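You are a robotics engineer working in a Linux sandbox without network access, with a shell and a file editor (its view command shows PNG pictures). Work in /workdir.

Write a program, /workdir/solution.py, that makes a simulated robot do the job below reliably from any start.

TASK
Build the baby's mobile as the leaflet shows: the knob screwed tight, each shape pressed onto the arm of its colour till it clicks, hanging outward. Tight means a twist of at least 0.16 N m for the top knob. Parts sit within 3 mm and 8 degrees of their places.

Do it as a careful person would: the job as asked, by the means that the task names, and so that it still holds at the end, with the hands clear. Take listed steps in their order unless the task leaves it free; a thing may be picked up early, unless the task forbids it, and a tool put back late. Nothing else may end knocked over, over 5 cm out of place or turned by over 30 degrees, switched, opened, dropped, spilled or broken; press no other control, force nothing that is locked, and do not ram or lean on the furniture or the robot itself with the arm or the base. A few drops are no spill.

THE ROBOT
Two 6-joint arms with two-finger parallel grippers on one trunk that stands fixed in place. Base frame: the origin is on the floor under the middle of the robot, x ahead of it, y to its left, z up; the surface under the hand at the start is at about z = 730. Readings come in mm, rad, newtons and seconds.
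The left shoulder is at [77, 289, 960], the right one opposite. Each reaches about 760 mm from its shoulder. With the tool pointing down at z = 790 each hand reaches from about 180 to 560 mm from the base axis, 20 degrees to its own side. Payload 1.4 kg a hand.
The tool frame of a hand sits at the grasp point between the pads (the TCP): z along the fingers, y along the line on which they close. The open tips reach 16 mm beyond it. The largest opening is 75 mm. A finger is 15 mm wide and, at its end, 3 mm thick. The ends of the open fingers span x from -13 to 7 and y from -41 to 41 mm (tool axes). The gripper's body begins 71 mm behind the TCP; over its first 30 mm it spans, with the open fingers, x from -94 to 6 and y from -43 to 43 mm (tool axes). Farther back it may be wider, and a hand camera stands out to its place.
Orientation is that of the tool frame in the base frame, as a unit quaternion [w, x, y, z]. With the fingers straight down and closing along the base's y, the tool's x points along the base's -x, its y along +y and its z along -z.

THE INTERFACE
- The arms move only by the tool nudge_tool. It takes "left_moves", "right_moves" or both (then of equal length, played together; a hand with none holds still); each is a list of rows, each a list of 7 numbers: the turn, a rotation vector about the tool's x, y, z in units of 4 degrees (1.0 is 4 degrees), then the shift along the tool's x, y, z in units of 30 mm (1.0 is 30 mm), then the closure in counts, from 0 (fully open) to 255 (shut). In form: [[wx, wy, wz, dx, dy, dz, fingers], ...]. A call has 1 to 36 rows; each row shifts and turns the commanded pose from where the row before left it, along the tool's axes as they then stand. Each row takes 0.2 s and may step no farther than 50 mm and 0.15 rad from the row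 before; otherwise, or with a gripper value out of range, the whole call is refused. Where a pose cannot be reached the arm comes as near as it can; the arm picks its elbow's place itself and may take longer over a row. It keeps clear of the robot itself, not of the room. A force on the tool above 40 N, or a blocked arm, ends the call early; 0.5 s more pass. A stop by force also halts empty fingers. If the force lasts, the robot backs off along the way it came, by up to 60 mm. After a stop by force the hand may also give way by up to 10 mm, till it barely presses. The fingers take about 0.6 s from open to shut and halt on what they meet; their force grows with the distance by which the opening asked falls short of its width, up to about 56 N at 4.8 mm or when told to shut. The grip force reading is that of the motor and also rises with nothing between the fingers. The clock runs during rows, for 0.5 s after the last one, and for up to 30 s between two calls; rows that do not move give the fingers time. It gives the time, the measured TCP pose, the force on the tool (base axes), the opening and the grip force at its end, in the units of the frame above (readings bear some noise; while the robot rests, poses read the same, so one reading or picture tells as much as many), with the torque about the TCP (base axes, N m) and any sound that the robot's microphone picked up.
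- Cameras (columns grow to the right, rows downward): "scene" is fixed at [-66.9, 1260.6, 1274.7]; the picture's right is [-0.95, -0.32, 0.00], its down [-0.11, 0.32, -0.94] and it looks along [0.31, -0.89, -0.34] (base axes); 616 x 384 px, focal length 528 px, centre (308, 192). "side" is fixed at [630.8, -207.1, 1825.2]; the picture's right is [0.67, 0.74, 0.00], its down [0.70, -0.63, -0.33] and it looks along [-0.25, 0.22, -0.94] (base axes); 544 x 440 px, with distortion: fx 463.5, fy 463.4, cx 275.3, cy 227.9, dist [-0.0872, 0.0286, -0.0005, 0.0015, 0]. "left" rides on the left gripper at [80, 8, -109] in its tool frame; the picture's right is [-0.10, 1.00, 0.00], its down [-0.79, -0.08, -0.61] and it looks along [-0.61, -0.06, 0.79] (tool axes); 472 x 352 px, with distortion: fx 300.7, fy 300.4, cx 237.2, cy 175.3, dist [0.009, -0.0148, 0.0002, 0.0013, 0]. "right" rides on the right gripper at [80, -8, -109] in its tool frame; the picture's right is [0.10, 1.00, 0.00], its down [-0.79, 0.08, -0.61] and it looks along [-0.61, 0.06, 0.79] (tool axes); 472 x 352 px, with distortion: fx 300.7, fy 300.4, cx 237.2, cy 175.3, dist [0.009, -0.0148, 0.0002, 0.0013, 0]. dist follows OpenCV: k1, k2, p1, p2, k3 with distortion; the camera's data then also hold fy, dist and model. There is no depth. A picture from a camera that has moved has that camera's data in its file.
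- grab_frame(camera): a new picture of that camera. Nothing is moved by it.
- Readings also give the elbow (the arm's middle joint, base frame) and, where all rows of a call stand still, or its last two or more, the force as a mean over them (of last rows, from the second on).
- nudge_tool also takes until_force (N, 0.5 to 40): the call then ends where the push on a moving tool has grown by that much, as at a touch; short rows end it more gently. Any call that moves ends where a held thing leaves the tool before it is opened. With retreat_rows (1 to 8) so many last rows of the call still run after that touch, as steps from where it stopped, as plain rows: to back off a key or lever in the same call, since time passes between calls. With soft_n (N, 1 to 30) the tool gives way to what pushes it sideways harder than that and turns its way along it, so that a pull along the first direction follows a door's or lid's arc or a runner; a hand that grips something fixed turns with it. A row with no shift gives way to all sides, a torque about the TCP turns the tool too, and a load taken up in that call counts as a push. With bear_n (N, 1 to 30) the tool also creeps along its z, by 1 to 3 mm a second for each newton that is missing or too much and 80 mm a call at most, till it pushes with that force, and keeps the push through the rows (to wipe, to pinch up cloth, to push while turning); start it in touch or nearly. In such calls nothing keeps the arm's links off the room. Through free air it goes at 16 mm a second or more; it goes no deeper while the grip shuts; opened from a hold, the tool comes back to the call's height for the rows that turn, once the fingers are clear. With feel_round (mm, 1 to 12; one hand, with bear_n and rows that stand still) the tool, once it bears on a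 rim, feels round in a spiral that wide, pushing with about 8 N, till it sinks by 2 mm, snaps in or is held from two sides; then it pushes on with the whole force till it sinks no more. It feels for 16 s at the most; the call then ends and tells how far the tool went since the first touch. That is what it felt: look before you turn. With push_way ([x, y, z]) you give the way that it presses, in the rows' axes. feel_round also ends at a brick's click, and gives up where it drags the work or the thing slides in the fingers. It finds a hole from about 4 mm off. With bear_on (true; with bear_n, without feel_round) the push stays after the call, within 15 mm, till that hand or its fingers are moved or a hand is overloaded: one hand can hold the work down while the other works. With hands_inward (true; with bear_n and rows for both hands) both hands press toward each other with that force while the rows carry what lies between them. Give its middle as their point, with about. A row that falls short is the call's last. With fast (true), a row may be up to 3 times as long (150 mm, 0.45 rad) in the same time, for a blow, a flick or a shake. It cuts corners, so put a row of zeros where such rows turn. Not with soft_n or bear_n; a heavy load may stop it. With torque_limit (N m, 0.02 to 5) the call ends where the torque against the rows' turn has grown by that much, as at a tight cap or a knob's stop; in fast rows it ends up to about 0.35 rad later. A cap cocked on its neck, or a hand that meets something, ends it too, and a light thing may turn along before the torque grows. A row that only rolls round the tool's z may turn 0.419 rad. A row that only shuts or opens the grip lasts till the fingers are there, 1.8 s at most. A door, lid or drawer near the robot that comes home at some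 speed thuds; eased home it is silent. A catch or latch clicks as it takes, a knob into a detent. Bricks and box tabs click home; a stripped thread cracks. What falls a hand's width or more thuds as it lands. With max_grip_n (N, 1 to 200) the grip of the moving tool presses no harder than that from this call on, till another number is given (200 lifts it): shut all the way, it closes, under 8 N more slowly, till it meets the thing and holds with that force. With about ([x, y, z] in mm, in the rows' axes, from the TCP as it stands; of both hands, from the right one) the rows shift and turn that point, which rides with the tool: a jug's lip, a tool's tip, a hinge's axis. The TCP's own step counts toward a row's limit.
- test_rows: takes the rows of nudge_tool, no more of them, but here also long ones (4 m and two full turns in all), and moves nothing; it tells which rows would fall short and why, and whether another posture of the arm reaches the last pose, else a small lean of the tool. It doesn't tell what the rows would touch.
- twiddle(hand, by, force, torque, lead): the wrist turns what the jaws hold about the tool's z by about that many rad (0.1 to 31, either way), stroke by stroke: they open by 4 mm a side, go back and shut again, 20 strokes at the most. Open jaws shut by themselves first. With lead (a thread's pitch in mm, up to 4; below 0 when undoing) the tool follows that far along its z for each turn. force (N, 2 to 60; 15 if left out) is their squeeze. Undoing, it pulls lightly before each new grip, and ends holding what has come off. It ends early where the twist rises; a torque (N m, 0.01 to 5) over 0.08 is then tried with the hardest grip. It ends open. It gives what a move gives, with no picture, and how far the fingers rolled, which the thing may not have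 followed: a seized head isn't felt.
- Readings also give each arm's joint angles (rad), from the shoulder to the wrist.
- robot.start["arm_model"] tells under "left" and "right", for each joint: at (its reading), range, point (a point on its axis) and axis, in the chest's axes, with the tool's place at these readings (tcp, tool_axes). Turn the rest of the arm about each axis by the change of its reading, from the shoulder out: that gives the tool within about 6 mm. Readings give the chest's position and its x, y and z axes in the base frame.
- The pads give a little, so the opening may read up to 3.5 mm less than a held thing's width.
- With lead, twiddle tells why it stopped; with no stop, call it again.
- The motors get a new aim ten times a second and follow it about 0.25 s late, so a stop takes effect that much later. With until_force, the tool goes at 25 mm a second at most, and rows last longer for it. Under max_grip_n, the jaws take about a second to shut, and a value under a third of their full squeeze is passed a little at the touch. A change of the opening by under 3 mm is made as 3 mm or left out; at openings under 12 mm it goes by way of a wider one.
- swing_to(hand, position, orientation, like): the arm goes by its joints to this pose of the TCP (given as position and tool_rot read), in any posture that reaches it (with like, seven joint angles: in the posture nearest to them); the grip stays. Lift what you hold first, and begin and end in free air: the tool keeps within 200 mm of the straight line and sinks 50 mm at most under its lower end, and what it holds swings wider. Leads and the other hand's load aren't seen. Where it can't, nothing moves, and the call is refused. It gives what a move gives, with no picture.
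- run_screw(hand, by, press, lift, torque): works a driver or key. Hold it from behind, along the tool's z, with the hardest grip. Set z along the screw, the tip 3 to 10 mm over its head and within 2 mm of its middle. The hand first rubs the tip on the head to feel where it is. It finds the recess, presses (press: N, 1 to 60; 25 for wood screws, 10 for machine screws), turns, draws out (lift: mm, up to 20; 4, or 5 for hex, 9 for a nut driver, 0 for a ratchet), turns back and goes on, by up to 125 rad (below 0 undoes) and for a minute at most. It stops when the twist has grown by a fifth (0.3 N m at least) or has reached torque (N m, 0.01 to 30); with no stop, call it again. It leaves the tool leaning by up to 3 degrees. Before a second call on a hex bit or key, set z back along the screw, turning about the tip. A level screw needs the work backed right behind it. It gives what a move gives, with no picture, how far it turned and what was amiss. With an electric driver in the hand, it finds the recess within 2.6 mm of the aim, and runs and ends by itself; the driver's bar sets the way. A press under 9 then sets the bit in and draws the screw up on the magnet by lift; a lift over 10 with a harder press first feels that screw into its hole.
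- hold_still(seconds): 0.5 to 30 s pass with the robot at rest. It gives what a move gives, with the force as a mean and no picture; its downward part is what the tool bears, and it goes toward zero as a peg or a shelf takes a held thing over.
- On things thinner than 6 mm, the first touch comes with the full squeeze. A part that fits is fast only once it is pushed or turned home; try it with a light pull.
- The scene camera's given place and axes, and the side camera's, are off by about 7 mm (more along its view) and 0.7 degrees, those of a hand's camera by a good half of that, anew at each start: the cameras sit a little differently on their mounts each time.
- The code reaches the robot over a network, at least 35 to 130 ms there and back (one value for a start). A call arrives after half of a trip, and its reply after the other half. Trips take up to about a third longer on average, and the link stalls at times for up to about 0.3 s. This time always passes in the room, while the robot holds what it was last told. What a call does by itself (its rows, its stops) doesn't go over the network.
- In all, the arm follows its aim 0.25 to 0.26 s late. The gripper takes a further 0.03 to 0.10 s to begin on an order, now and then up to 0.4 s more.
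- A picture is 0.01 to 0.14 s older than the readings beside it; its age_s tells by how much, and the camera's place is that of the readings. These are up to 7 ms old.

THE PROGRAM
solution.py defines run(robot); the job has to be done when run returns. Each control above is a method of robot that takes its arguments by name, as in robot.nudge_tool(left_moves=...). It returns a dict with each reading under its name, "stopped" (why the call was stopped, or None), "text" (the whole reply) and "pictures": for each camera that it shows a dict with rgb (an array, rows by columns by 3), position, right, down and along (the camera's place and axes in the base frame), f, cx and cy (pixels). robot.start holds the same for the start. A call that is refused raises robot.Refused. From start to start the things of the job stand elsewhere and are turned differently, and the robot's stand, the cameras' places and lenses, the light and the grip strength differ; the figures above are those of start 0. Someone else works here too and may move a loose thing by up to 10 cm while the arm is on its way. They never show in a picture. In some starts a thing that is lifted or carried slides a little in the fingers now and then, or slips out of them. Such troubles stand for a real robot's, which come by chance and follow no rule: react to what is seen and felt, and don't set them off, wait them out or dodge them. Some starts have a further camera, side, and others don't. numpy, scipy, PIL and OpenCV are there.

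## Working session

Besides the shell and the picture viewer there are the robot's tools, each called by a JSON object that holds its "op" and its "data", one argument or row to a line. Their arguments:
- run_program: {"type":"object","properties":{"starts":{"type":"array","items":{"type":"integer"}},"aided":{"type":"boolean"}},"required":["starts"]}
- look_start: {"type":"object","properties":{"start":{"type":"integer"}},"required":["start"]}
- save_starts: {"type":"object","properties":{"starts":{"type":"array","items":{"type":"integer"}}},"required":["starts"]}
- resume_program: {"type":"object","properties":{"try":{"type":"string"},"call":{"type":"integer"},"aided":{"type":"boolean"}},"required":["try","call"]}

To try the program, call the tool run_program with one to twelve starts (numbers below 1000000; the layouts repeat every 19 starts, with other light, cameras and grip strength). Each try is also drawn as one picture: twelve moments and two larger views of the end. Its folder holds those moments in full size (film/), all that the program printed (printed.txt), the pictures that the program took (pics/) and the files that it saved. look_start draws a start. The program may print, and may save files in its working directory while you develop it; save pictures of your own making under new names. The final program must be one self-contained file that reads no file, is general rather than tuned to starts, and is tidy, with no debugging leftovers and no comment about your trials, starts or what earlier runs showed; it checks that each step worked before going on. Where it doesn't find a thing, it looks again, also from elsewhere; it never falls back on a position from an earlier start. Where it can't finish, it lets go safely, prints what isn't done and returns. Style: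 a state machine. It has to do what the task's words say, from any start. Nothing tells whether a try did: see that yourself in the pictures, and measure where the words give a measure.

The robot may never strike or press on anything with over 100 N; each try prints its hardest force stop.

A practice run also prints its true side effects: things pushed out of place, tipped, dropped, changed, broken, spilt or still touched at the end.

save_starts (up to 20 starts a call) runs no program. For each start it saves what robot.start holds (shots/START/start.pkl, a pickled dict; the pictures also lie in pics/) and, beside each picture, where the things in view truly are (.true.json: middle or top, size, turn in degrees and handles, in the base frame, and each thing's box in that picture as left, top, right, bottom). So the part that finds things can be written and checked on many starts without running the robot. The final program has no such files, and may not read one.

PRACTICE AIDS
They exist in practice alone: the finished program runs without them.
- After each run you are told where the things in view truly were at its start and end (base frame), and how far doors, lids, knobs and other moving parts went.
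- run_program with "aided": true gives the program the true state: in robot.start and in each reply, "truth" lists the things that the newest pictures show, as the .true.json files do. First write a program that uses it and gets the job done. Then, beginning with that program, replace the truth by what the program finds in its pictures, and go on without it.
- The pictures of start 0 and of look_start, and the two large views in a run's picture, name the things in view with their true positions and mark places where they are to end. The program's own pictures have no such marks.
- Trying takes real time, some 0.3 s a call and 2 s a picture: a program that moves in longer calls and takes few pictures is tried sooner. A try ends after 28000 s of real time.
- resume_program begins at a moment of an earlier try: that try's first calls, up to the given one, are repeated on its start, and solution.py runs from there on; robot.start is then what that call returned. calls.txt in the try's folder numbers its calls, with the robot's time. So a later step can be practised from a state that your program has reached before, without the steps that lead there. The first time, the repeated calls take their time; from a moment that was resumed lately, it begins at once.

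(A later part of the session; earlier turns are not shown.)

```bash
cd /workdir; cat src/i_job.py; cat dev/p3.py dev/plib.py dev/wrap.py dev/xlib.py
```

```text
# ---------------------------------------------------------------------------------------------------------------------
# The job

ORDER = ["mast", "foot", *PARTS[2:]]
GRIPS = {"foot": 200, "mast": 200, "disc": 200, "arm": 200, "knob": 200, "shape": 200}


def liking(name):
    def costs(side, start, goal, grasps):
        taking, putting = (start @ grasps.tools)[:, 2, 2], (goal @ grasps.tools)[:, 2, 2]
        if name in ("mast", "foot"):
            return 0.5 * (1 + taking)
        if name == "knob":
            return np.where(putting < -0.998, 0, np.inf)
        return 1.5 * (2 + taking + putting)
    return costs


class Job:
    def __init__(self, robot):
        self.cell = Cell(robot)
        self.world, self.hands = self.cell.world, self.cell.hands
        self.state, self.part, self.plan, self.done = "survey", None, None, []

    def step(self):
        self.state = getattr(self, self.state)()

    @property
    def hand(self):
        return self.hands[self.plan.side]

    def survey(self):
        world = self.world
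        for hand in self.hands.values():
            hand.travel(view_joints(world, hand.side, *OVERVIEW))
        for hand in self.hands.values():
            hand.open(22)
            sight = hand.sight()
            sight.calibrate_mount()
            sight.calibrate_colours()
            hand.open()
        sights = [hand.sight() for hand in self.hands.values()]
        for sight in sights:
            sight.calibrate_mount()
        if not find_board(world, sights):
            raise Setback("no board in sight")
        for sight in sights:
            self.take_in(sight)
        for hand in self.hands.values():
            for view in VIEWS:
                hand.travel(view_joints(world, hand.side, *view))
                self.take_in(hand.sight())
            hand.travel(PARKED)
        return "choose"

    def take_in(self, sight):
        sight.study()
        sight.note_clutter()
        if "leaflet" not in self.world:
            sight.find_leaflet()

    def choose(self):
        self.part = next((name for name in ORDER if name not in self.done), None)
        return "prepare" if self.part else None

    def seats(self, name):
        """What a part goes onto, its possible poses on that, and from how high it has to be lowered."""
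        if name == "mast":
            return "foot", [shift(z=BOSS_TOP - SOCKET_DEPTH) @ turn for turn in SIXTHS], SOCKET_DEPTH + 15
        if name == "disc":
            return "mast", [shift(z=MAST_SHOULDER) @ turn for turn in SIXTHS], STUD_TOP - MAST_SHOULDER + 12
        if name in ARMS:
            level = list(ARMS).index(name)
            height = MAST_SHOULDER + DISC_HEIGHT + level * ARM_HEIGHT
            turns = SIXTHS
            if level:
                below = self.world.value[list(ARMS)[0]]
                turns = [SIXTHS[(round(np.arctan2(below[1, 0], below[0, 0]) / (60 * DEGREE)) + level) % 6]]
            return "mast", [shift(z=height) @ turn for turn in turns], STUD_TOP - height + 12
        if name == "knob":
            return "mast", [shift(z=STUD_TOP - 4) @ spin(UP, yaw) for yaw in range(0, 360, 30)], 12
        arm = next(arm for arm in ARMS if SHAPES[name] in ARMS[arm])
        return arm, [spin(UP, 180 * ARMS[arm].index(SHAPES[name])) @ shift(PIN_RADIUS, 0, 9.5)], 20

    def sites(self):
        """Free places for the foot that both hands reach well, the best first."""
        world = self.world
        obstacles = Obstacles(world, "left", {"foot": None, "mast": None}, other_arm=False)
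        spots = np.array([(x, y, BOARD_Z) for x in range(300, 520, 10) for y in range(-150, 151, 10)], float)
        room = cKDTree(obstacles.points[:, :2]).query(spots[:, :2])[0]
        tall = cKDTree(obstacles.points[obstacles.points[:, 2] > 790, :2]).query(spots[:, :2])[0]
        edge = (BOARD_HALF - np.abs(carried(inverse(world.pose("board")), spots)[:, :2])).min(1)
        left, right = (norm((spots - shoulder)[:, :2], axis=1) for shoulder in SHOULDERS.values())
        cost = (3 * np.maximum(0, np.minimum(left, right) - 370) + np.abs(left - 365) + np.abs(right - 450)
                + 0.5 * np.maximum(0, 150 - tall))
        cost[(room < FOOT_RADIUS + 22) | (edge < FOOT_RADIUS - 15)] = np.inf
        return spots[np.argsort(cost)[:np.isfinite(cost).sum()]]

    def prepare(self):
        world, name = self.world, self.part
        start, planner = world.pose(name), Planner(world, name)
        if name == "foot":
            site = self.sites()[0]
            goals = [frame(site, start[:3, :3]) @ spin(UP, yaw) for yaw in (0, -20, 20)]
            self.plan = planner.transfer(start, goals, LIFT, liking(name))
        else:
            parent, seats, rise = self.seats(name)
            self.plan = planner.transfer(start, [world.pose(parent) @ seat for seat in seats], rise, liking(name), back=10 if name == 'knob' else BACK_OFF)
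        log('plan', self.plan.side, self.plan.cost, self.plan.width, self.plan.pinch, 'z at pick', (start @ self.plan.grasp)[:3, 2], 'at goal', (self.plan.goal @ self.plan.grasp)[:3, 2], self.plan.goal[:3, 3])
        return "pick"

    def pick(self):
        world, name, plan, hand = self.world, self.part, self.plan, self.hand
        hand.open(min(FULL_OPENING, plan.width + 2 * FINGER_PLAY + 4))
        hand.travel(world.joints_for(hand.side, world.pose(name) @ plan.grasp @ shift(z=-BACK_OFF)))
        hand.look()
        hand.line(world.pose(name) @ plan.grasp @ shift(z=-22))
        hand.look()
        tool, pinch = world.pose(name) @ plan.grasp, carried(inverse(plan.grasp), plan.pinch)
        log('err', hand.settle(tool @ shift(z=-20), pinch, 1.2, 1.5, 3))
        hand.line(shift(z=1.5) @ tool, 8)
        log('err', hand.settle(tool, pinch, 1.0, 2.0, 3), hand.force)
        hand.look()
        log('before grip', between(inverse(plan.grasp), world.relative(hand.side, name)))
        hand.grip(GRIPS[kind(name)])
        log('gripped', hand.opening, plan.width, hand.force)
        world.attach(name, hand.side, spread(1.5, 1.5, 2, 2))
        hand.line(shift(z=LIFT) @ hand.pose, 8, free=False)
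        hand.learn(1.0)
        hand.look()
        log('lifted', hand.opening, hand.force, 'pinch', carried(world.value[name], plan.pinch), between(inverse(plan.grasp), world.value[name]), hand.droop * 1000)
        return "lay" if name == "foot" else "seat"

    def lay(self):
        world, name, plan, hand = self.world, self.part, self.plan, self.hand
        hand.travel(world.joints_for(hand.side, shift(z=LIFT) @ plan.goal @ inverse(world.value[name])))
        hand.look()
        tool = plan.goal @ inverse(world.value[name])
        hand.line(shift(z=6) @ tool)
        log('err', hand.settle(shift(z=6) @ tool, within=2, degrees=1.5, tries=3), hand.force)
        hand.droop = DROOP
        hand.line(shift(z=-1) @ tool, 4, free=False)
        log('down', hand.pose[:3, 3] - tool[:3, 3], hand.force)
        hand.open(plan.width + 2 * FINGER_PLAY + 4)
        world.attach(name, None, spread(3, 3, 3, 3))
        world.rest(name)
        hand.line(hand.pose @ shift(z=-BACK_OFF))
        hand.look()
        log(errors(world, [name]), world.pose(name)[2])
        self.done.append(name)
        return "choose"

    def observe(self, hand, point, weak=None):
        """Looks at a point with the other hand, across a direction in which its place is least sure."""
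        other = hand.other
        other.open()
        toward = unit((SHOULDERS[other.side] - point) * (1, 1, 0))
        joints = other.vantage(point, (170, 380), unit(0.8 * UP + toward), 70, [] if weak is None else [weak], (self.part, self.seats(self.part)[0]))
        log('vantage', joints)
        if joints is not None:
            other.travel(joints, polite=True)
        return other.look()

    def tool_over_seat(self, height):
        world, parent = self.world, self.seats(self.part)[0]
        return world.pose(parent) @ shift(z=height) @ self.seat_pose @ inverse(world.value[self.part])

    def misfit(self):
        return between(self.seat_pose, self.world.relative(self.seats(self.part)[0], self.part)) * (1, 1, 1, 57.3, 57.3, 57.3)

    def weakest(self):
        """The level direction in which the part's place over its seat is least sure, and the deviation in it."""
        turn = self.world.pose(self.part)[:2, :3]
        values, vectors = np.linalg.eigh(turn @ self.world.doubt(self.seats(self.part)[0], self.part)[:3, :3] @ turn.T)
        return np.append(vectors[:, 1], 0), np.sqrt(values[1])

    def seat(self):
        world, name, plan, hand = self.world, self.part, self.plan, self.hand
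        parent, seats, rise = self.seats(name)
        self.seat_pose = min(seats, key=lambda each: norm(between(world.pose(parent) @ each, plan.goal)[3:]))
        hand.travel(world.joints_for(hand.side, self.tool_over_seat(rise + 5)))
        hand.look()
        log('rel', self.misfit(), self.weakest())
        self.observe(hand, carried(world.pose(parent) @ self.seat_pose, UP * rise), self.weakest()[0])
        log('rel', self.misfit(), self.weakest())
        return "insert"

    def align(self, height):
        hand = self.hand
        hand.line(self.tool_over_seat(height), 6)
        for attempt in range(4):
            error = hand.settle(self.tool_over_seat(height), self.world.value[self.part][:3, 3], 0.6, 0.7, 4)
            self.world.loosen(self.part, spread(0.15, 0.15, 0.15, 0.15))
            if self.part != "mast":
                self.world.loosen("mast", 0.2 * WOBBLE)
            hand.look()
            weak, doubt = self.weakest()
            if doubt > 0.45 and attempt == 0:
                self.observe(hand, self.world.pose(self.part)[:3, 3], weak)
            else:
                hand.other.look()
            log('align', error, self.misfit(), self.weakest())
            if norm(self.misfit()[:2]) < 0.7:
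                break

    def mouth(self):
        return self.world.value[self.part][:3, 3]

    def push_home(self, entry):
        hand, height, stalls = self.hand, entry + 2, 0
        while height > max(0.8, entry - 12 if self.part != "mast" else 0) and stalls < 2:
            ahead = 2 if height > entry - 5 else min(8 if self.part == "mast" else 3, height)
            hand.glide(hand.pushing(self.tool_over_seat(height - ahead), -4 * UP, self.mouth()), 3)
            reached = self.misfit()[2]
            log('push', self.misfit(), hand.force)
            stalls, height = stalls + 1 if reached > height - 1 else 0, reached
        return height

    def insert(self):
        world, name, hand = self.world, self.part, self.hand
        parent = self.seats(name)[0]
        entry = SOCKET_DEPTH if name == "mast" else SPIGOT_TOP - self.seat_pose[2, 3]
        if name != "mast":
            hand.settle(self.tool_over_seat(STUD_TOP - self.seat_pose[2, 3] + 6), self.mouth(), 0.8, 1.0, 4)
        for attempt in range(5):
            self.align(entry + 3.5)
            if self.push_home(entry) < (2.5 if name == 'mast' else entry - 5):
                break
        else:
            return None
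        hand.line(self.tool_over_seat(self.misfit()[2]), 4, free=False)
        hand.open(self.plan.width + 2 * FINGER_PLAY + 4)
        world.add(name, parent, self.seat_pose, spread(0.2, 2 + self.misfit()[2] / 2, 0.7, 1.5))
        hand.line(hand.pose @ shift(z=-BACK_OFF))
        hand.look()
        hand.other.look()
        log('seated', self.misfit())
        self.done.append(name)
        return "choose"
exec(open('dev/plib.py').read())
c=spread(1,1,1,1)
def move(w,n,site,goals_of,out):
    for hop in range(3):
        t=time.time();goals=goals_of();p=Planner(w,n).plan(goals,site)
        if p is None: out.append(f'{n[:6]}:FAIL');return False
        s=w.pose(n);lean=lambda T:np.degrees(np.arccos(-(T@p.grasp)[2,2]))
        final=p.goal.seat is not None or n=='foot' or not goals
        out.append(f"{n[:4]}{'' if p.goal.seat else '>(%.0f,%.0f)'%tuple(p.goal.pose[:2,3])}:{p.side[0]}{p.cost:.1f}/{lean(s):.0f}/{lean(p.goal.pose):.0f}"+('' if time.time()-t<6 else f'[{time.time()-t:.0f}s]'))
        if p.goal.seat: w.add(n,p.goal.seat.parent,p.goal.seat.pose if n!='knob' else shift(z=STACK_TOP),c)
        else: w.add(n,None,p.goal.pose,c)
        if final: return True
for L in map(int,sys.argv[1:]):
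    w=world_of(L);site=choose_site(w);out=[]
    for n in PARTS[1:]:
        if n in w and crowding(w,n,site)>0: move(w,n,site,lambda:[],out)
    yaw=best_yaw(site)+FINAL_TURN
    move(w,'foot',site,lambda:[Place(frame(site)@spin(UP,yaw+60*k)) for k in range(6)],out)
    for n in PARTS[1:]:
        if n not in w:
            out.append(n[:4]+':?')
            if n in ARMS: s=seats_of(w,n)[0];w.add(n,s.parent,s.pose,c)
            continue
        if not move(w,n,site,lambda:[Place(w.pose(s.parent)@s.pose,s.rise,s) for s in seats_of(w,n)],out):
            s=seats_of(w,n)[0];w.add(n,s.parent,s.pose,c)
        if n=='knob': w.value['foot']=w.value['foot']@spin(UP,-FINAL_TURN)
    print(L,site[:2],' '.join(out),flush=True)
def world_of(L): return loads(open(f'dev/worlds/{L}.pkl','rb').read())[0]
def built(w,site,yaw,shapes=SHAPES):
    w=copy.deepcopy(w);c=spread(1,1,1,1)
    w.add('foot',None,frame((*site,BOARD_Z))@spin(UP,yaw),c);w.add('mast','foot',shift(z=12),c);w.add('disc','mast',shift(z=160),c)
    for k,a in enumerate(ARMS): w.add(a,'mast',shift(z=168+10*k)@spin(UP,ARMS[a][2]),c)
    w.add('knob','mast',shift(z=198),c)
    for n in shapes:
        arm=next(a for a in ARMS if SHAPES[n] in ARMS[a]);w.add(n,arm,spin(UP,180*ARMS[arm].index(SHAPES[n]))@shift(PIN_RADIUS,0,9.5),c)
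    return w
def pitch_of(G):
    z=G.tools[:,:3,2];return np.degrees(np.arctan2(-z[:,0],-z[:,2]))   # 0 from the top, +90 from outside, -90 from inside
def feasible(p,side,pose,rise,back=BACK_OFF):
    c=p.costs(side,pose,rise,back);return np.array([np.isfinite(c[k]) and p.clear(side,pose,rise,k,back) for k in range(len(c))])


# ======================================================= development wrapper (not part of the final program)
import base64, io, pickle, time, zlib, traceback, enum
np.set_printoptions(precision=2, suppress=True, linewidth=200)
TRUE={'foot':'weighted foot','mast':'mobile mast','disc':'hub disc','knob':'top knob','board':'green project board','leaflet':'baby mobile leaflet'}
TRUE.update({n:n.replace('/',' and ') for n in ARMS});TRUE.update({n:f'{c} hanging {n}' for n,c in SHAPES.items()})
class _P(pickle.Pickler):
    def persistent_id(self,o):
        if isinstance(o,type) and globals().get(o.__name__) is o: return ('cls',o.__name__)
        if isinstance(o,enum.Enum): return ('enum',type(o).__name__,o.name)
        if isinstance(o,Dev): return ('robot',)
        return None
class _U(pickle.Unpickler):
    def persistent_load(self,p):
        return globals()[p[1]] if p[0]=='cls' else globals()[p[1]][p[2]] if p[0]=='enum' else globals().get('DEV')
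def dumps(o):
    f=io.BytesIO();_P(f,4).dump(o);return zlib.compress(f.getvalue(),1)
def loads(b): return _U(io.BytesIO(zlib.decompress(b))).load()
def mstr(m): return 'None' if m is None else 's%.2f f%.2f c%.2f x%.0f L%.0f sh%.2f'%m[3:9]
class Dev:
    def __init__(self,robot,n=0):
        self.r,self.n,self.start,self.Refused=robot,n,robot.start,robot.Refused
        self.lines=[];self.pics=open('pics.pkl','wb');self.calls=[];self.truth={};self.t0=time.time();self.clock=0;self.job=None
    def __getattr__(self,name):
        f=getattr(self.r,name)
        def call(**kw):
            self.n+=1
            try: o=f(**kw)
            except self.Refused as e:
                log('REFUSED',name,e);raise
            self.clock=o.get('clock',self.clock)
            for t in o.get('truth') or []: self.truth[t['name']]=t
            self.calls.append((self.n,name,kw,{k:v for k,v in o.items() if k!='pictures'}))
            extra=[l for l in o.get('text','').split('\n') if not l.startswith(('left','right','clock','chest','truth'))]
            extra+=[f'{k}: {o[k]}' for k in o if k.startswith(('left ','right ')) and 'allow a turn' not in k]
            if name!='grab_frame' and any(extra): log('  ',name,' | '.join(extra)[:400])
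            return o
        return call
def log(*a):
    DEV.lines.append(f'[{DEV.n} {DEV.clock:.0f}s] '+' '.join(str(x) for x in a))
def say(*a):
    log(*a);_print(DEV.lines[-1])
_print=print
def errors(w,names=None):
    T=DEV.truth
    if TRUE['board'] not in T or 'board' not in w: return ''
    B=T[TRUE['board']];G=frame((*B['centre'][:2],739),UP*B['yaw']*DEGREE)@inverse(w.pose('board'))
    return '; '.join(f"{n} {(carried(G@w.pose(n),MODELS[n].middle)-T[TRUE[n]]['centre']).round().astype(int)}" for n in names or w.things() if n in w and TRUE[n] in T and n!='board')
_sight_init=Sight.__init__
def _init(self,world,side,shot):
    self.number=DEV.n
    pickle.dump((DEV.n,side,dumps(world),{k:v for k,v in shot.items() if k!='rgb'},cv2.imencode('.png',np.asarray(shot['rgb']))[1],dict(DEV.truth)),DEV.pics);DEV.pics.flush()
    _sight_init(self,world,side,shot)
_study=Sight.study
def _st(self,*a,**k):
    had=set(self.world.things());t=time.process_time();_study(self,*a,**k);now=set(self.world.things())
    log(f'look#{self.number}',self.side,'%.1fs'%(time.process_time()-t),' '.join(f"{n.split('/')[0]}:{m.support:.2f}/{m.surprise:.0f}" for n,m in self.matches.items()),
        *[f'| MISS {n} {mstr(m)}' for n,m in self.missed.items()],*[f'| FOUND {n}' for n in now-had],*[f'| FORGOT {n}' for n in had-now])
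def run(robot):
    global DEV
    Sight.__init__=_init;Sight.study=_st
    DEV=Dev(robot,RESUME[0] if RESUME else 0);cks={}
    try:
        if RESUME:
            job=loads(base64.b64decode(RESUME[1]));job.cell.take(robot.start)
        else: job=Job(DEV)
        DEV.job=job
        if 'prelude' in globals(): prelude(job)
        if 'experiment' in globals() and RESUME and not EXP_AT: experiment(job)
        else:
          while job.state is not None:
            if EXP_AT and EXP_AT(job):
                if 'experiment' in globals(): experiment(job)
                break
            log('==',job.state,getattr(job,'part',''),'real %.0f'%(time.time()-DEV.t0))
            job.step();cks[DEV.n]=dumps(job)
        cks[DEV.n]=dumps(job)
        log(errors(job.world))
    except Exception as e:
        say(traceback.format_exc()[-900:])
        try: cks[DEV.n]=dumps(job)
        except Exception: pass
    finally:
        _print('calls',DEV.n,'clock %.0f'%DEV.clock,'real %.0f'%(time.time()-DEV.t0),'cpu %.0f'%time.process_time())
        open('log.txt','w').write('\n'.join(DEV.lines)+'\n');pickle.dump(cks,open('cks.pkl','wb'));pickle.dump(DEV.calls,open('calls.pkl','wb'));DEV.pics.close()
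RESUME=None
EXP_AT=None
def tr(*names):
    return [(n,DEV.truth[TRUE[n]]['centre'],DEV.truth[TRUE[n]]['yaw']) for n in names if TRUE[n] in DEV.truth]
def sweep(h,poses,force=None,**k):
    w=h.world;cmds=[];last=h.joints
    for p in poses:
        q=w.joints_for(h.side,p)
        cmds.append(tool_pose(h.side,h.aim(q,last)));last=q
    fine=[];c=h.command
    for n in cmds:
        d=between(c,n);m=int(norm(d[3:])/(0.43 if k.get('fast') else 0.145))+1
        fine+=[c@untwist(d*i/m) for i in range(1,m+1)];c=n
    return h.play(fine,rest=2,**k)
def full(n):
    t=DEV.truth[TRUE[n]];return n[:6],t['centre'],t['yaw'],t['tilt'],t['foot_top_z']
```

```bash
cd /workdir; cat dev/two.sh dev/r.sh; time dev/two.sh dev/p3.py 0 1 2 3
```

```text
#!/bin/bash
# two.sh script args... : splits the args over two processes
f=$1; shift; n=$(( ($# + 1) / 2 )); cd /workdir
dev/r.sh $f "${@:1:$n}" > /tmp/two_a.log 2>&1 & dev/r.sh $f "${@:$((n+1))}" > /tmp/two_b.log 2>&1; wait; cat /tmp/two_a.log /tmp/two_b.log
#!/bin/bash
# r.sh script args : run dev script on top of the sources
cd /workdir; f=$1; shift; t=/tmp/t_$(basename $f)_$$.py; cat src/[a-z]_*.py dev/wrap.py dev/dbg.py $f > $t; OMP_NUM_THREADS=1 OPENBLAS_NUM_THREADS=1 python3 $t "$@"
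0 [315.  50.] mast>(316,218):l0.6/1/0[9s] foot>(315,50):l1.2/40/40 mast:l1.4/20/70 disc:l1.0/10/10 yell:l1.2/10/10 pink:l1.0/1/0 oran:l0.7/10/10 knob:l0.4/20/20 cloud:FAIL fish:FAIL moon>(556,-15):r0.8/24/20 moon:r1.7/36/60 star>(529,-0):r1.1/16/18 star:l0.8/32/40 heart:FAIL sun>(497,-64):r0.6/4/3 sun:r0.9/23/50
1 [305.  45.] mast>(455,-156):r0.6/10/10[6s] foot>(305,45):r1.2/40/40 mast:l1.2/30/60 disc:l1.1/20/20 yell:l1.4/0/0 pink:l1.1/1/0 oran:l0.7/10/10 knob:l0.9/30/30 cloud:FAIL fish:FAIL moon:FAIL star:r1.1/6/60 hear>(472,-117):r1.1/25/17 hear:r1.2/3/70 sun>(455,-90):r0.4/1/7 sun:r1.8/23/50
2 [310.  15.] mast>(484,-7):r0.6/10/10[8s] foot>(310,15):r1.1/40/40 mast:l1.3/20/70 disc:l1.1/20/20 yell:l1.4/10/10 pink:r1.3/31/30 oran:l0.9/20/20 knob:l0.8/30/30 clou>(541,-38):r4.7/26/67 clou:r1.0/40/50 fish:FAIL moon:FAIL star:FAIL hear>(521,-41):r2.7/48/53 hear:r1.1/23/50 sun>(542,-210):r0.8/27/27 sun:r2.2/33/40
3 [320.  70.] mast>(325,283):l0.6/0/0[6s] foot>(320,70):l1.2/40/40 mast:l1.1/20/70 disc:l1.1/20/20 yell:l1.4/20/20 pink:l1.0/1/0 oran:l0.8/20/20 knob:l0.4/20/20 cloud:FAIL fish:FAIL moon:? star:FAIL hear>(323,-263):r2.4/47/50 hear:r0.9/23/50 sun:FAIL
real	0m59.830s
user	1m50.331s
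sys	0m0.466s
```

```bash
cd /workdir; cat > dev/p4.py <<'EOF'
exec(open('dev/plib.py').read())
L=int(sys.argv[1]);w=world_of(L);site=choose_site(w)
yaw=best_yaw(site);print(site,yaw)
w=built(w,site[:2],yaw-180,[])
def why(p,side,place):
    c=p.costs(side,place).copy();G=p.grasps;ok=np.zeros(len(c),bool);reasons=np.zeros(4,int)
    for k in np.flatnonzero(np.isfinite(c)):
        tool,opening = place.pose @ G.tools[k], G.widths[k] + 2 * FINGER_PLAY
        poses = [tool] + [way for part in (1, 0.3, 0.65) for way in (tool @ shift(z=-part * BACK_OFF), shift(z=part * place.rise) @ tool)]
        g=np.min([p.obstacles[side].gaps(w.joints_for(side,e),opening) for e in poses],0)-GRASP_GAPS
        reasons+=g<0;ok[k]=(g>=0).all()
    P=pitch_of(G)
    return ok,f"{side[0]} reach {np.isfinite(c).sum()} ok {ok.sum()} why {reasons} pitches {sorted(set(P[ok].round(-1).astype(int).tolist()))}"
for n in sys.argv[2:]:
    p=Planner(w,n);s=seats_of(w,n)[0];goal=Place(w.pose(s.parent)@s.pose,s.rise,s)
    print(n,len(p.grasps.tools),w.pose(n)[:3,3],yaw_of(w.pose(n)),'goal',goal.pose[:3,3],yaw_of(goal.pose))
    for side in SIDES:
        a,t=why(p,side,p.start);print('  start',t)
        b,t=why(p,side,goal);print('  goal ',t,'both',(a&b).sum())
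EOF
dev/r.sh dev/p4.py 0 cloud fish heart; dev/r.sh dev/p4.py 3 cloud fish star sun
```

```text
[315.  50. 739.] -181.0760115563686
cloud 985 [ 391.31 -307.77  825.65] 179.5828812022087 goal [419.98  48.03 928.5 ] -1.0760115563685901
  start l reach 0 ok 0 why [0 0 0 0] pitches []
  goal  l reach 226 ok 62 why [  0 164  25   0] pitches [-50, -40, -30, -20, -10] both 0
  start r reach 197 ok 197 why [0 0 0 0] pitches [-30, -20, -10, 0, 10, 20, 30, 40, 50]
  goal  r reach 185 ok 44 why [  0 141  33   0] pitches [-50, -40, -30, -20] both 0
fish 1005 [ 521.57 -308.7   825.67] 179.74795818581097 goal [369.2  139.93 938.5 ] 58.923988443631394
  start l reach 0 ok 0 why [0 0 0 0] pitches []
  goal  l reach 227 ok 118 why [  0 109  12   0] pitches [-60, -50, -40, -30, -20, -10, 0, 10, 20, 30, 40, 50] both 0
  start r reach 174 ok 157 why [ 0 17  0  0] pitches [-10, 0, 10, 20, 30, 40, 50, 60]
  goal  r reach 166 ok 43 why [  0 123  17   0] pitches [-60, -50, -40, -30] both 0
heart 1008 [ 327.98 -212.9   747.49] 178.71788078329533 goal [260.8  -39.93 938.5 ] -121.0760115563686
  start l reach 19 ok 0 why [ 2  0 19  0] pitches []
  goal  l reach 206 ok 73 why [  0 133  18   0] pitches [-50, -40, -30, -20, -10, 0, 20] both 0
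  start r reach 76 ok 10 why [29 63 33  0] pitches [90, 100]
  goal  r reach 150 ok 107 why [ 0 43  0  0] pitches [0, 10, 20, 30, 40, 50, 60, 70] both 0
[320.  70. 739.] -180.0958167870261
cloud 985 [ 398.88 -268.25  825.77] -179.52463859812613 goal [425.    69.82 928.5 ] -0.09581678702615859
  start l reach 8 ok 2 why [0 0 6 0] pitches [60]
  goal  l reach 222 ok 62 why [  0 160  17   0] pitches [-50, -40, -30, -20, -10] both 0
  start r reach 183 ok 183 why [0 0 0 0] pitches [-20, -10, 0, 10, 20, 30, 40, 50]
  goal  r reach 159 ok 28 why [  0 131  33   0] pitches [-50, -40, -30] both 0
fish 1005 [ 529.13 -267.72  825.55] -179.59030207012006 goal [372.65 160.84 938.5 ] 59.90418321297381
  start l reach 0 ok 0 why [0 0 0 0] pitches []
  goal  l reach 220 ok 114 why [  0 106  12   0] pitches [-60, -50, -40, -30, -20, -10, 0, 10, 20, 30, 40, 50] both 0
  start r reach 150 ok 132 why [ 0 18  0  0] pitches [0, 10, 20, 30, 40, 50, 60]
  goal  r reach 146 ok 29 why [  0 117  17   0] pitches [-60, -50, -40] both 0
star 1012 [592.79 -59.85 747.99] -123.24856474695869 goal [215.    70.18 928.5 ] 179.90418321297386
  start l reach 0 ok 0 why [0 0 0 0] pitches []
  goal  l reach 230 ok 161 why [ 0 61  8  0] pitches [-20, -10, 0, 10, 20, 30, 40, 50, 60, 70] both 0
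  start r reach 24 ok 5 why [ 2 18  3  0] pitches [100]
  goal  r reach 175 ok 119 why [ 0 54  8  0] pitches [-50, -20, -10, 0, 10, 20, 30, 40, 50, 60, 70] both 0
sun 963 [ 358.5  -143.06  747.74] 84.56668159084953 goal [372.35 -21.02 948.5 ] -60.09581678702614
  start l reach 30 ok 0 why [ 4 30 18  0] pitches []
  goal  l reach 183 ok 64 why [  0 119  12   0] pitches [-60, -50, -40, -30, -20] both 0
  start r reach 113 ok 0 why [ 43 113  46   0] pitches []
  goal  r reach 80 ok 29 why [ 0 51  7  0] pitches [-60, -50, -20, -10, 10, 20, 30, 40, 50, 60] both 0
```

```bash
cd /workdir; python3 - <<'EOF'
import re
p='src/f_plan.py';s=open(p).read()
s=s.replace('''    shell, found = MODELS[name].shell[::2], []
    if name == "foot":
        shell = np.concatenate([shell, MODELS["mast"].shell[::2] + (BOSS_TOP - SOCKET_DEPTH) * UP])
''','''    shell, found = MODELS[name].shell[::2], []
''')
a=s.index('def best_yaw');b=s.index('def seats_of')
s=s[:a]+s[b:]
s=s.replace('''        level, mast = list(ARMS).index(name), world.pose("mast")
        height += DISC_HEIGHT + level * ARM_HEIGHT
        # The mobile is built a little short of its best yaw, as tightening the knob turns it on.
        lowest = yaw_of(world.value[list(ARMS)[0]]) if level else best_yaw(mast[:3, 3]) + FINAL_TURN - yaw_of(mast)
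        turns = [SIXTHS[(round(lowest / 60) + level) % 6]]
    return [Seat("mast", shift(z=height) @ turn, SPIGOT_TOP - height, STUD_TOP - height + 12) for turn in turns]


FINAL_TURN = 20
''','''        level = list(ARMS).index(name)
        height += DISC_HEIGHT + level * ARM_HEIGHT
        if level:
            turns = [SIXTHS[(round(yaw_of(world.value[list(ARMS)[0]]) / 60) + level) % 6]]
    return [Seat("mast", shift(z=height) @ turn, SPIGOT_TOP - height, STUD_TOP - height + 12) for turn in turns]


def goals_of(world, name):
    return [Place(world.pose(seat.parent) @ seat.pose, seat.rise, seat) for seat in seats_of(world, name)]


''')
s=s.replace('''                best, dearest = first, cost + first.cost + (second.cost if second else 0)
''','''                dearest = cost + first.cost + (second.cost if second else 0)
                best = first._replace(cost=dearest)
''')
s+='''

def turned_mobile(world, degrees):
    """The world as it would be with the mobile turned clockwise."""
    trial = copy.copy(world)
    trial.value = world.value | {"foot": world.value["foot"] @ spin(UP, -degrees)}
    return trial


def plan_shapes(world, names, shunned):
    """How far to turn the mobile first, and the shape and transfer that come next; None if there is no way."""
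    def plans(turn, names, dearest):
        trial, found = turned_mobile(world, turn), {}
        for name in names:
            planner, goals = Planner(trial, name, shunned=shunned[name]), goals_of(trial, name)
            found[name] = planner.transfer(planner.start, goals, dearest) if dearest else planner.plan(goals, site)
        return {name: plan for name, plan in found.items() if plan}

    site = world.pose("foot")[:3, 3]
    for some, dearest, step in [(names, 2.0, 20), (names, 3.5, 20)] + [([name], None, 60) for name in names]:
        options = [plans(0, some, dearest)]
        if not options[0]:
            options += [plans(turn, some, dearest) for turn in range(step, 360, step)]
        worth = np.array([sum(1 / (1 + plan.cost) for plan in option.values()) for option in options])
        # A turn that suits its neighbours too is safe from a few degrees of error.
        k = np.argmax(np.where(worth > 0, 2 * worth + np.roll(worth, 1) + np.roll(worth, -1), 0))
        if options[k]:
            return step * k, *min(options[k].items(), key=lambda item: item[1].cost)
    return None
'''
open(p,'w').write(s)
EOF
cat > dev/p3.py <<'EOF'
exec(open('dev/plib.py').read())
from collections import defaultdict
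c=spread(1,1,1,1)
def do(w,n,p,out,t):
    s=w.pose(n);lean=lambda T:np.degrees(np.arccos(-(T@p.grasp)[2,2]))
    out.append(f"{n[:4]}{'' if p.goal.seat else '>(%.0f,%.0f)'%tuple(p.goal.pose[:2,3])}:{p.side[0]}{p.cost:.1f}/{lean(s):.0f}/{lean(p.goal.pose):.0f}"+('' if time.time()-t<8 else f'[{time.time()-t:.0f}s]'))
    if p.goal.seat: w.add(n,p.goal.seat.parent,p.goal.seat.pose if n!='knob' else shift(z=STACK_TOP),c)
    else: w.add(n,None,p.goal.pose,c)
def move(w,n,site,goals_of,out):
    for hop in range(3):
        t=time.time();goals=goals_of();p=Planner(w,n).plan(goals,site)
        if p is None: out.append(f'{n[:6]}:FAIL');return False
        do(w,n,p,out,t)
        if p.goal.seat is not None or n=='foot' or not goals: return True
for L in map(int,sys.argv[1:]):
    w=world_of(L);site=choose_site(w);out=[]
    for n in PARTS[1:]:
        if n in w and crowding(w,n,site)>0: move(w,n,site,lambda:[],out)
    move(w,'foot',site,lambda:[Place(frame(site)@spin(UP,30*k)) for k in range(12)],out)
    for n in PARTS[1:7]:
        if n not in w or not move(w,n,site,lambda:goals_of(w,n),out):
            if n not in w: out.append(n[:4]+':?')
            s=seats_of(w,n)[0];w.add(n,s.parent,s.pose,c)
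    out.append('\n    ')
    for _ in range(14):
        left=[n for n in SHAPES if n in w and w.parent[n] is None]
        if not left: break
        t=time.time();r=plan_shapes(w,left,defaultdict(list))
        if r is None: out.append(f'FAIL{left}');break
        if r[0]: out.append(f'T{r[0]}');w.value=turned_mobile(w,r[0]).value
        do(w,r[1],r[2],out,t)
    print(L,site[:2],' '.join(out),flush=True)
EOF
time dev/two.sh dev/p3.py 0 1 2 3 4 5
```

```text
0 [315.  50.] mast>(316,218):l1.0/1/0[8s] foot>(315,50):r0.4/20/20 mast>(484,23):l2.1/0/0 mast:r1.1/30/60 disc:l1.0/10/10 yell:l1.1/10/10 pink:l1.0/1/0 oran:l1.1/0/0 knob:l0.4/20/20 
     clou:r0.6/15/10 T120 fish:r0.4/25/20 T200 sun:r1.0/4/70 moon>(556,0):r2.4/24/20[17s] moon:r1.2/36/60 star>(496,-0):r1.9/16/18 star:l0.8/32/40 hear>(316,-265):r1.8/19/17 hear:r0.6/23/50
1 [305.  45.] mast>(455,-156):r1.0/10/10 foot>(305,45):l0.3/10/10 mast:r1.5/30/60 disc:l1.1/20/20 yell:l1.3/20/20 pink:l1.0/9/10 oran:l1.1/10/10 knob:l0.9/30/30 
     fish:r0.4/26/20 clou:r1.3/5/10 T240 sun:r0.8/10/70 T160 star:r0.9/6/60 T180 moon>(516,-35):r2.3/10/10[50s] moon:r1.2/36/60 hear>(514,-60):r2.6/25/17 hear:l1.0/33/40
2 [310.  15.] mast>(470,-64):r1.0/10/10 foot>(310,15):r0.2/10/10 mast:l1.1/30/60 disc:l1.1/20/20 yell:l1.3/10/10 pink:l1.0/9/10 oran:l1.1/10/10 knob:l0.8/30/30 
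     fish:r0.4/25/20 clou:r1.3/6/10 T220 hear:r2.4/48/20 moon>(565,-18):r3.0/23/36[11s] moon:l1.4/36/60 sun>(408,-186):r2.0/27/27[19s] sun:r0.9/13/60 FAIL['star']
3 [320.  70.] mast>(286,278):l1.1/0/0[8s] foot>(320,70):l0.4/10/10 mast:l2.3/30/60 disc:l1.1/20/20 yell:l1.2/10/10 pink:l0.9/10/10 oran:l1.1/10/10 knob:l0.4/20/20 
     hear:l0.8/33/40 clou:r1.0/25/20 T120 fish:r0.4/25/20 T180 star>(316,-225):r2.4/28/28[13s] star:r0.7/12/60 FAIL['sun']
4 [310.  45.] mast>(455,-141):r1.1/10/10 foot>(310,45):r0.3/10/10 mast:l1.0/30/60 disc:r1.3/30/30 yell:l1.8/10/10 pink:l1.3/20/20 oran:l0.7/10/10 knob:l0.5/20/20 
     T220 fish:r0.4/25/20 clou:r0.5/25/20 T180 hear:r1.0/18/70 moon>(531,-5):r3.6/34/40[13s] T80 moon:r0.8/40/50 star>(511,15):r2.0/28/28 star:l0.8/32/40 FAIL['sun']
5 [305.  45.] mast>(440,-156):r1.0/1/0 foot>(305,45):r0.3/10/10 mast:r1.7/30/60 disc:l0.9/10/10 yell:l1.1/10/10 pink:l1.0/20/20 oran:l1.4/10/10 knob:FAIL 
     clou:r1.4/5/10 T220 star:r0.5/6/60 fish:r1.0/25/20 T60 hear:r0.6/29/50 T180 moon>(520,42):r2.3/40/40[34s] moon:l0.9/40/50 FAIL['sun']
real	3m14.664s
user	5m53.173s
sys	0m0.451s
```

```bash
cd /workdir; cat > dev/map.py <<'EOF'
exec(open('dev/plib.py').read())
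COL={'dark':(40,40,40),'green':(60,110,60),'wood':(120,170,200),'white':(230,230,230),'pink':(180,150,255),'red':(40,40,220),'orange':(30,130,250),'yellow':(40,220,240),'teal':(170,180,30),'blue':(230,130,60),'purple':(200,80,150),'steel':(150,150,150)}
def draw(w,s=0.62):
    im=np.full((int(720*s),int(1300*s),3),90,np.uint8)
    px=lambda p:np.stack([(650-p[...,1])*s,(860-p[...,0])*s],-1).round().astype(np.int32)
    tris=[]
    for n in w.things():
        m=MODELS[n];v=carried(w.pose(n),m.verts)
        tris+=[(v[f][:,2].mean(),px(v[f]),COL[COLOURS[c]]) for f,c in zip(m.faces,m.colours)]
    for z,t,c in sorted(tris,key=lambda t:t[0]): cv2.fillConvexPoly(im,t,c)
    for c,r in w.clutter: cv2.circle(im,tuple(px(c).tolist()),int(r*s),(0,0,255),1)
    return im
if __name__=='__main__' and sys.argv[1:2]==['map']:
    ims=[]
    for L in map(int,sys.argv[2:]):
        w=world_of(L);im=draw(w);cv2.putText(im,str(L),(10,25),0,0.8,(255,255,255),2);ims.append(im)
    ims+=[0*ims[0]]*(len(ims)%2)
    cv2.imwrite('v/a.png',np.vstack([np.hstack(ims[k:k+2]) for k in range(0,len(ims),2)]))
EOF
dev/r.sh dev/map.py map 2 3 4 5
```

```text
(no output)
```

View /workdir/v/a.png

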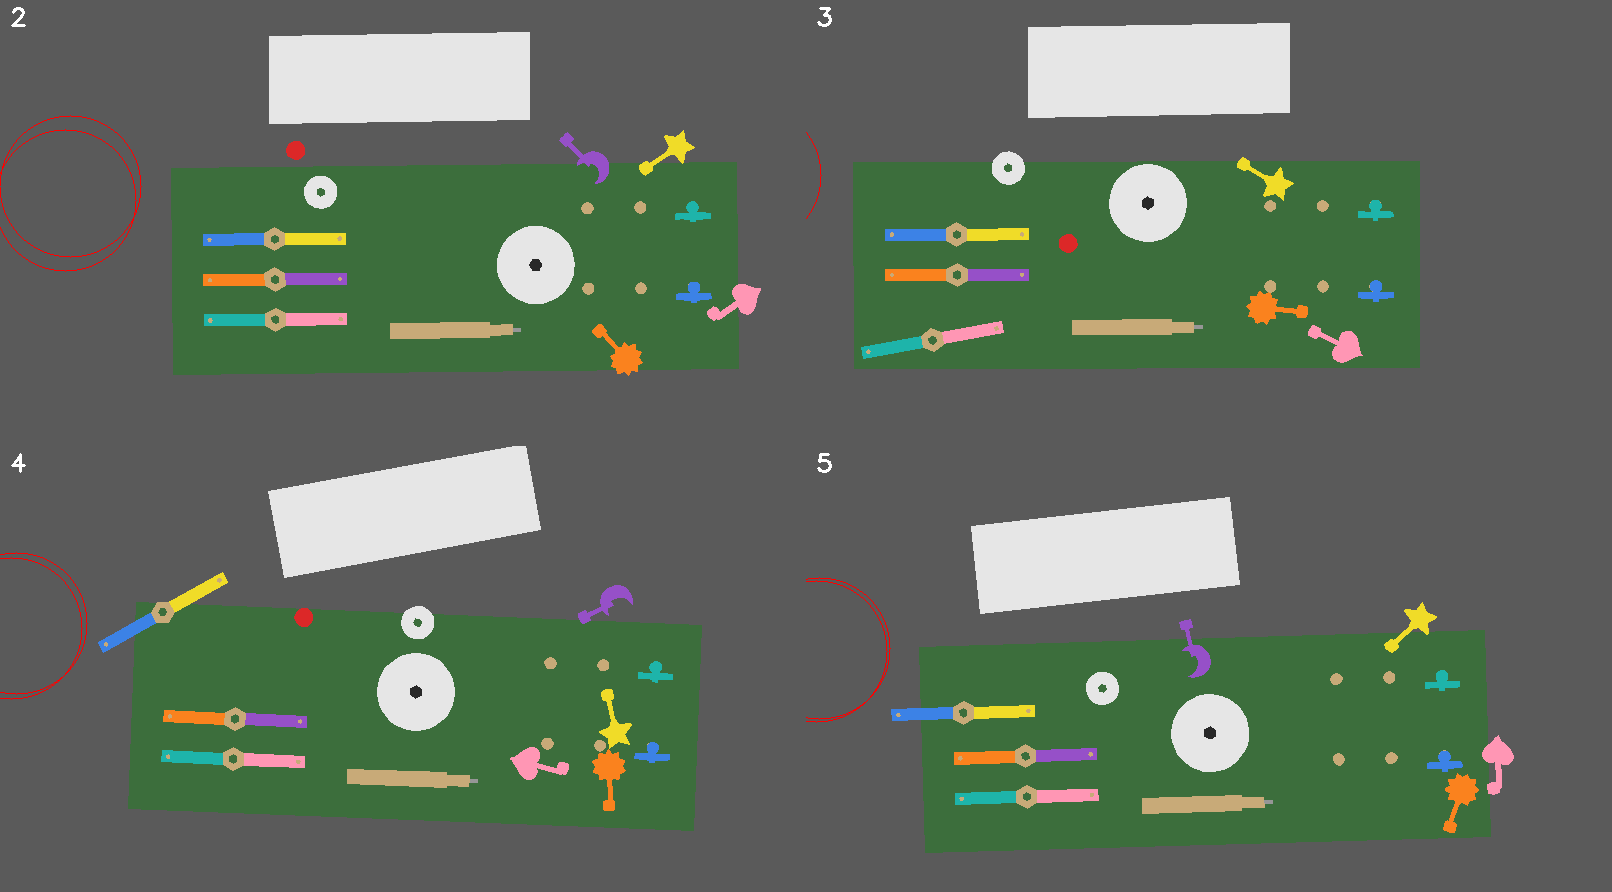

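```bash
cd /workdir; cat > dev/p5.py <<'EOF'
exec(open('dev/plib.py').read())
def why(p,side,place):
    c=p.costs(side,place).copy();G=p.grasps;ok=np.zeros(len(c),bool);reasons=np.zeros(4,int);best=(-99,)
    for k in np.flatnonzero(np.isfinite(c)):
        tool,opening = place.pose @ G.tools[k], G.widths[k] + 2 * FINGER_PLAY
        poses = [tool] + [way for part in (1, 0.3, 0.65) for way in (tool @ shift(z=-part * BACK_OFF), shift(z=part * place.rise) @ tool)]
        g=np.min([p.obstacles[side].gaps(w.joints_for(side,e),opening) for e in poses],0)-GRASP_GAPS
        reasons+=g<0;ok[k]=(g>=0).all();best=max(best,(g.min(),tuple(g.round(1).tolist()),round(c[k],1)))
    return ok,f"{side[0]} reach {np.isfinite(c).sum()} ok {ok.sum()} why {reasons} best {best[1:]}"
for L in map(int,sys.argv[1:]):
    w=world_of(L);site=choose_site(w);w0=w
    w=built(w,site[:2],0,[])
    for n in ('cloud','fish'): w.forget(n)
    for n in ('moon','star','heart','sun'):
        if n not in w: continue
        p=Planner(w,n);r=[why(p,side,p.start) for side in SIDES]
        if sum(a.sum() for a,_ in r)<8: print(L,n,w.pose(n)[:3,3].round(),[t for _,t in r],flush=True)
EOF
time dev/two.sh dev/p5.py $(seq 0 18)
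```

```text
0 star [ 595. -158.  747.] ['l reach 0 ok 0 why [0 0 0 0] best ()', 'r reach 30 ok 5 why [ 5 25  2  0] best ((5.4, 4.6, 54.1, 120.0), np.float64(0.3))']
1 star [ 547. -227.  747.] ['l reach 0 ok 0 why [0 0 0 0] best ()', 'r reach 41 ok 2 why [ 6 39  0  0] best ((6.9, 2.3, 58.5, 120.0), np.float64(0.2))']
1 heart [ 311. -265.  747.] ['l reach 12 ok 0 why [10  0 12  0] best ((0.6, 27.5, -10.0, 120.0), np.float64(1.1))', 'r reach 64 ok 2 why [43 58 26  0] best ((0.8, 10.1, 11.4, 120.0), np.float64(0.6))']
2 star [ 593. -395.  744.] ['l reach 0 ok 0 why [0 0 0 0] best ()', 'r reach 52 ok 0 why [36 52 22  0] best ((-0.0, -2.3, 52.2, 120.0), np.float64(0.4))']
2 heart [ 358. -506.  747.] ['l reach 0 ok 0 why [0 0 0 0] best ()', 'r reach 48 ok 1 why [47  0  0  0] best ((0.1, 8.7, 56.0, 120.0), np.float64(1.2))']
3 star [593. -60. 748.] ['l reach 0 ok 0 why [0 0 0 0] best ()', 'r reach 24 ok 5 why [ 2 18  3  0] best ((6.0, 4.1, 50.0, 120.0), np.float64(0.9))']
3 sun [ 359. -143.  748.] ['l reach 30 ok 0 why [ 4 30 18  0] best ((5.8, -1.4, 10.8, 120.0), np.float64(0.3))', 'r reach 113 ok 0 why [ 43 113  35   0] best ((-0.1, -5.8, 55.3, 120.0), np.float64(2.5))']
4 star [ 453. -330.  748.] ['l reach 0 ok 0 why [0 0 0 0] best ()', 'r reach 50 ok 5 why [ 5 44  0  0] best ((5.9, 5.6, 53.2, 120.0), np.float64(0.3))']
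4 sun [ 287. -332.  748.] ['l reach 0 ok 0 why [0 0 0 0] best ()', 'r reach 32 ok 0 why [ 6 20 12  0] best ((4.7, -0.5, 12.3, 120.0), np.float64(0.2))']
5 sun [ 252. -390.  748.] ['l reach 0 ok 0 why [0 0 0 0] best ()', 'r reach 26 ok 0 why [ 5 14 12  0] best ((4.9, 0.8, -0.6, 120.0), np.float64(0.2))']
6 sun [ 279. -486.  749.] ['l reach 0 ok 0 why [0 0 0 0] best ()', 'r reach 73 ok 1 why [20 50 31  0] best ((2.2, 2.6, 0.1, 120.0), np.float64(0.2))']
7 star [ 430. -361.  748.] ['l reach 0 ok 0 why [0 0 0 0] best ()', 'r reach 48 ok 0 why [ 3 48  0  0] best ((3.1, -0.9, 44.8, 120.0), np.float64(0.1))']
8 moon [ 513. -390.  761.] ['l reach 0 ok 0 why [0 0 0 0] best ()', 'r reach 172 ok 0 why [  1 172  13   0] best ((12.2, -2.1, 54.9, 120.0), np.float64(0.4))']
8 star [ 437. -447.  748.] ['l reach 0 ok 0 why [0 0 0 0] best ()', 'r reach 101 ok 0 why [ 13 101   0   0] best ((5.9, -0.8, 44.4, 120.0), np.float64(0.4))']
8 heart [ 296. -473.  748.] ['l reach 0 ok 0 why [0 0 0 0] best ()', 'r reach 80 ok 1 why [13 55 46  0] best ((5.2, 0.3, 3.4, 120.0), np.float64(0.2))']
9 heart [ 257. -399.  748.] ['l reach 0 ok 0 why [0 0 0 0] best ()', 'r reach 58 ok 6 why [27  2 46  0] best ((2.1, 3.1, 3.5, 120.0), np.float64(0.4))']
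11 star [ 654. -193.  739.] ['l reach 0 ok 0 why [0 0 0 0] best ()', 'r reach 24 ok 0 why [ 9 24  6  0] best ((2.5, -0.9, 47.8, 120.0), np.float64(1.1))']
12 moon [ 469. -442.  762.] ['l reach 0 ok 0 why [0 0 0 0] best ()', 'r reach 191 ok 0 why [  0 191   3   0] best ((9.6, -5.1, 43.0, 120.0), np.float64(0.4))']
12 sun [ 348. -372.  748.] ['l reach 0 ok 0 why [0 0 0 0] best ()', 'r reach 81 ok 0 why [28 81 28  0] best ((5.2, -9.3, 56.8, 120.0), np.float64(0.1))']
13 star [ 505. -144.  747.] ['l reach 23 ok 0 why [21 15 23  0] best ((1.5, 14.0, -27.2, 120.0), np.float64(0.5))', 'r reach 54 ok 2 why [35 39 52  0] best ((4.7, 25.5, 7.1, 120.0), np.float64(0.2))']
13 heart [ 231. -178.  747.] ['l reach 33 ok 0 why [27  0 33  0] best ((0.6, 27.5, -10.0, 120.0), np.float64(1.6))', 'r reach 55 ok 0 why [36  0 55  0] best ((3.4, 27.5, -10.0, 120.0), np.float64(0.2))']
13 sun [ 322. -266.  747.] ['l reach 19 ok 0 why [ 9 19 13  0] best ((5.5, -27.5, -2.0, 120.0), np.float64(0.8))', 'r reach 106 ok 0 why [ 39 106   6   0] best ((5.6, -10.0, 9.7, 120.0), np.float64(0.9))']
14 star [ 570. -322.  739.] ['l reach 0 ok 0 why [0 0 0 0] best ()', 'r reach 34 ok 5 why [ 9 28  5  0] best ((5.7, 11.3, 54.9, 120.0), np.float64(2.3))']
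14 sun [ 245. -413.  748.] ['l reach 0 ok 0 why [0 0 0 0] best ()', 'r reach 32 ok 0 why [ 5 14 18  0] best ((5.3, -0.9, 11.4, 120.0), np.float64(0.2))']
15 star [ 491. -209.  748.] ['l reach 6 ok 0 why [0 6 6 0] best ((6.3, -28.1, -46.9, 120.0), np.float64(1.2))', 'r reach 126 ok 0 why [ 27 126   1   0] best ((2.4, -10.0, 26.2, 120.0), np.float64(0.6))']
15 sun [ 347. -171.  748.] ['l reach 31 ok 1 why [12 30  7  0] best ((4.1, 1.0, 16.7, 120.0), np.float64(1.1))', 'r reach 57 ok 1 why [18 56  6  0] best ((4.1, 1.0, 31.2, 120.0), np.float64(0.3))']
16 star [ 385. -532.  747.] ['l reach 0 ok 0 why [0 0 0 0] best ()', 'r reach 55 ok 5 why [13 49  0  0] best ((5.1, 3.2, 74.6, 120.0), np.float64(0.1))']
17 star [ 587. -399.  748.] ['l reach 0 ok 0 why [0 0 0 0] best ()', 'r reach 55 ok 7 why [ 3 47  0  0] best ((6.4, 4.9, 50.7, 120.0), np.float64(1.1))']
17 heart [ 318. -382.  747.] ['l reach 0 ok 0 why [0 0 0 0] best ()', 'r reach 76 ok 5 why [31 64 32  0] best ((5.4, 8.6, 18.6, 120.0), np.float64(0.3))']
18 star [ 645. -104.  739.] ['l reach 2 ok 0 why [2 0 2 0] best ((-10.6, 9.4, -60.2, 120.0), np.float64(3.5))', 'r reach 0 ok 0 why [0 0 0 0] best ()']
real	0m52.695s
user	1m40.706s
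sys	0m0.209s
```

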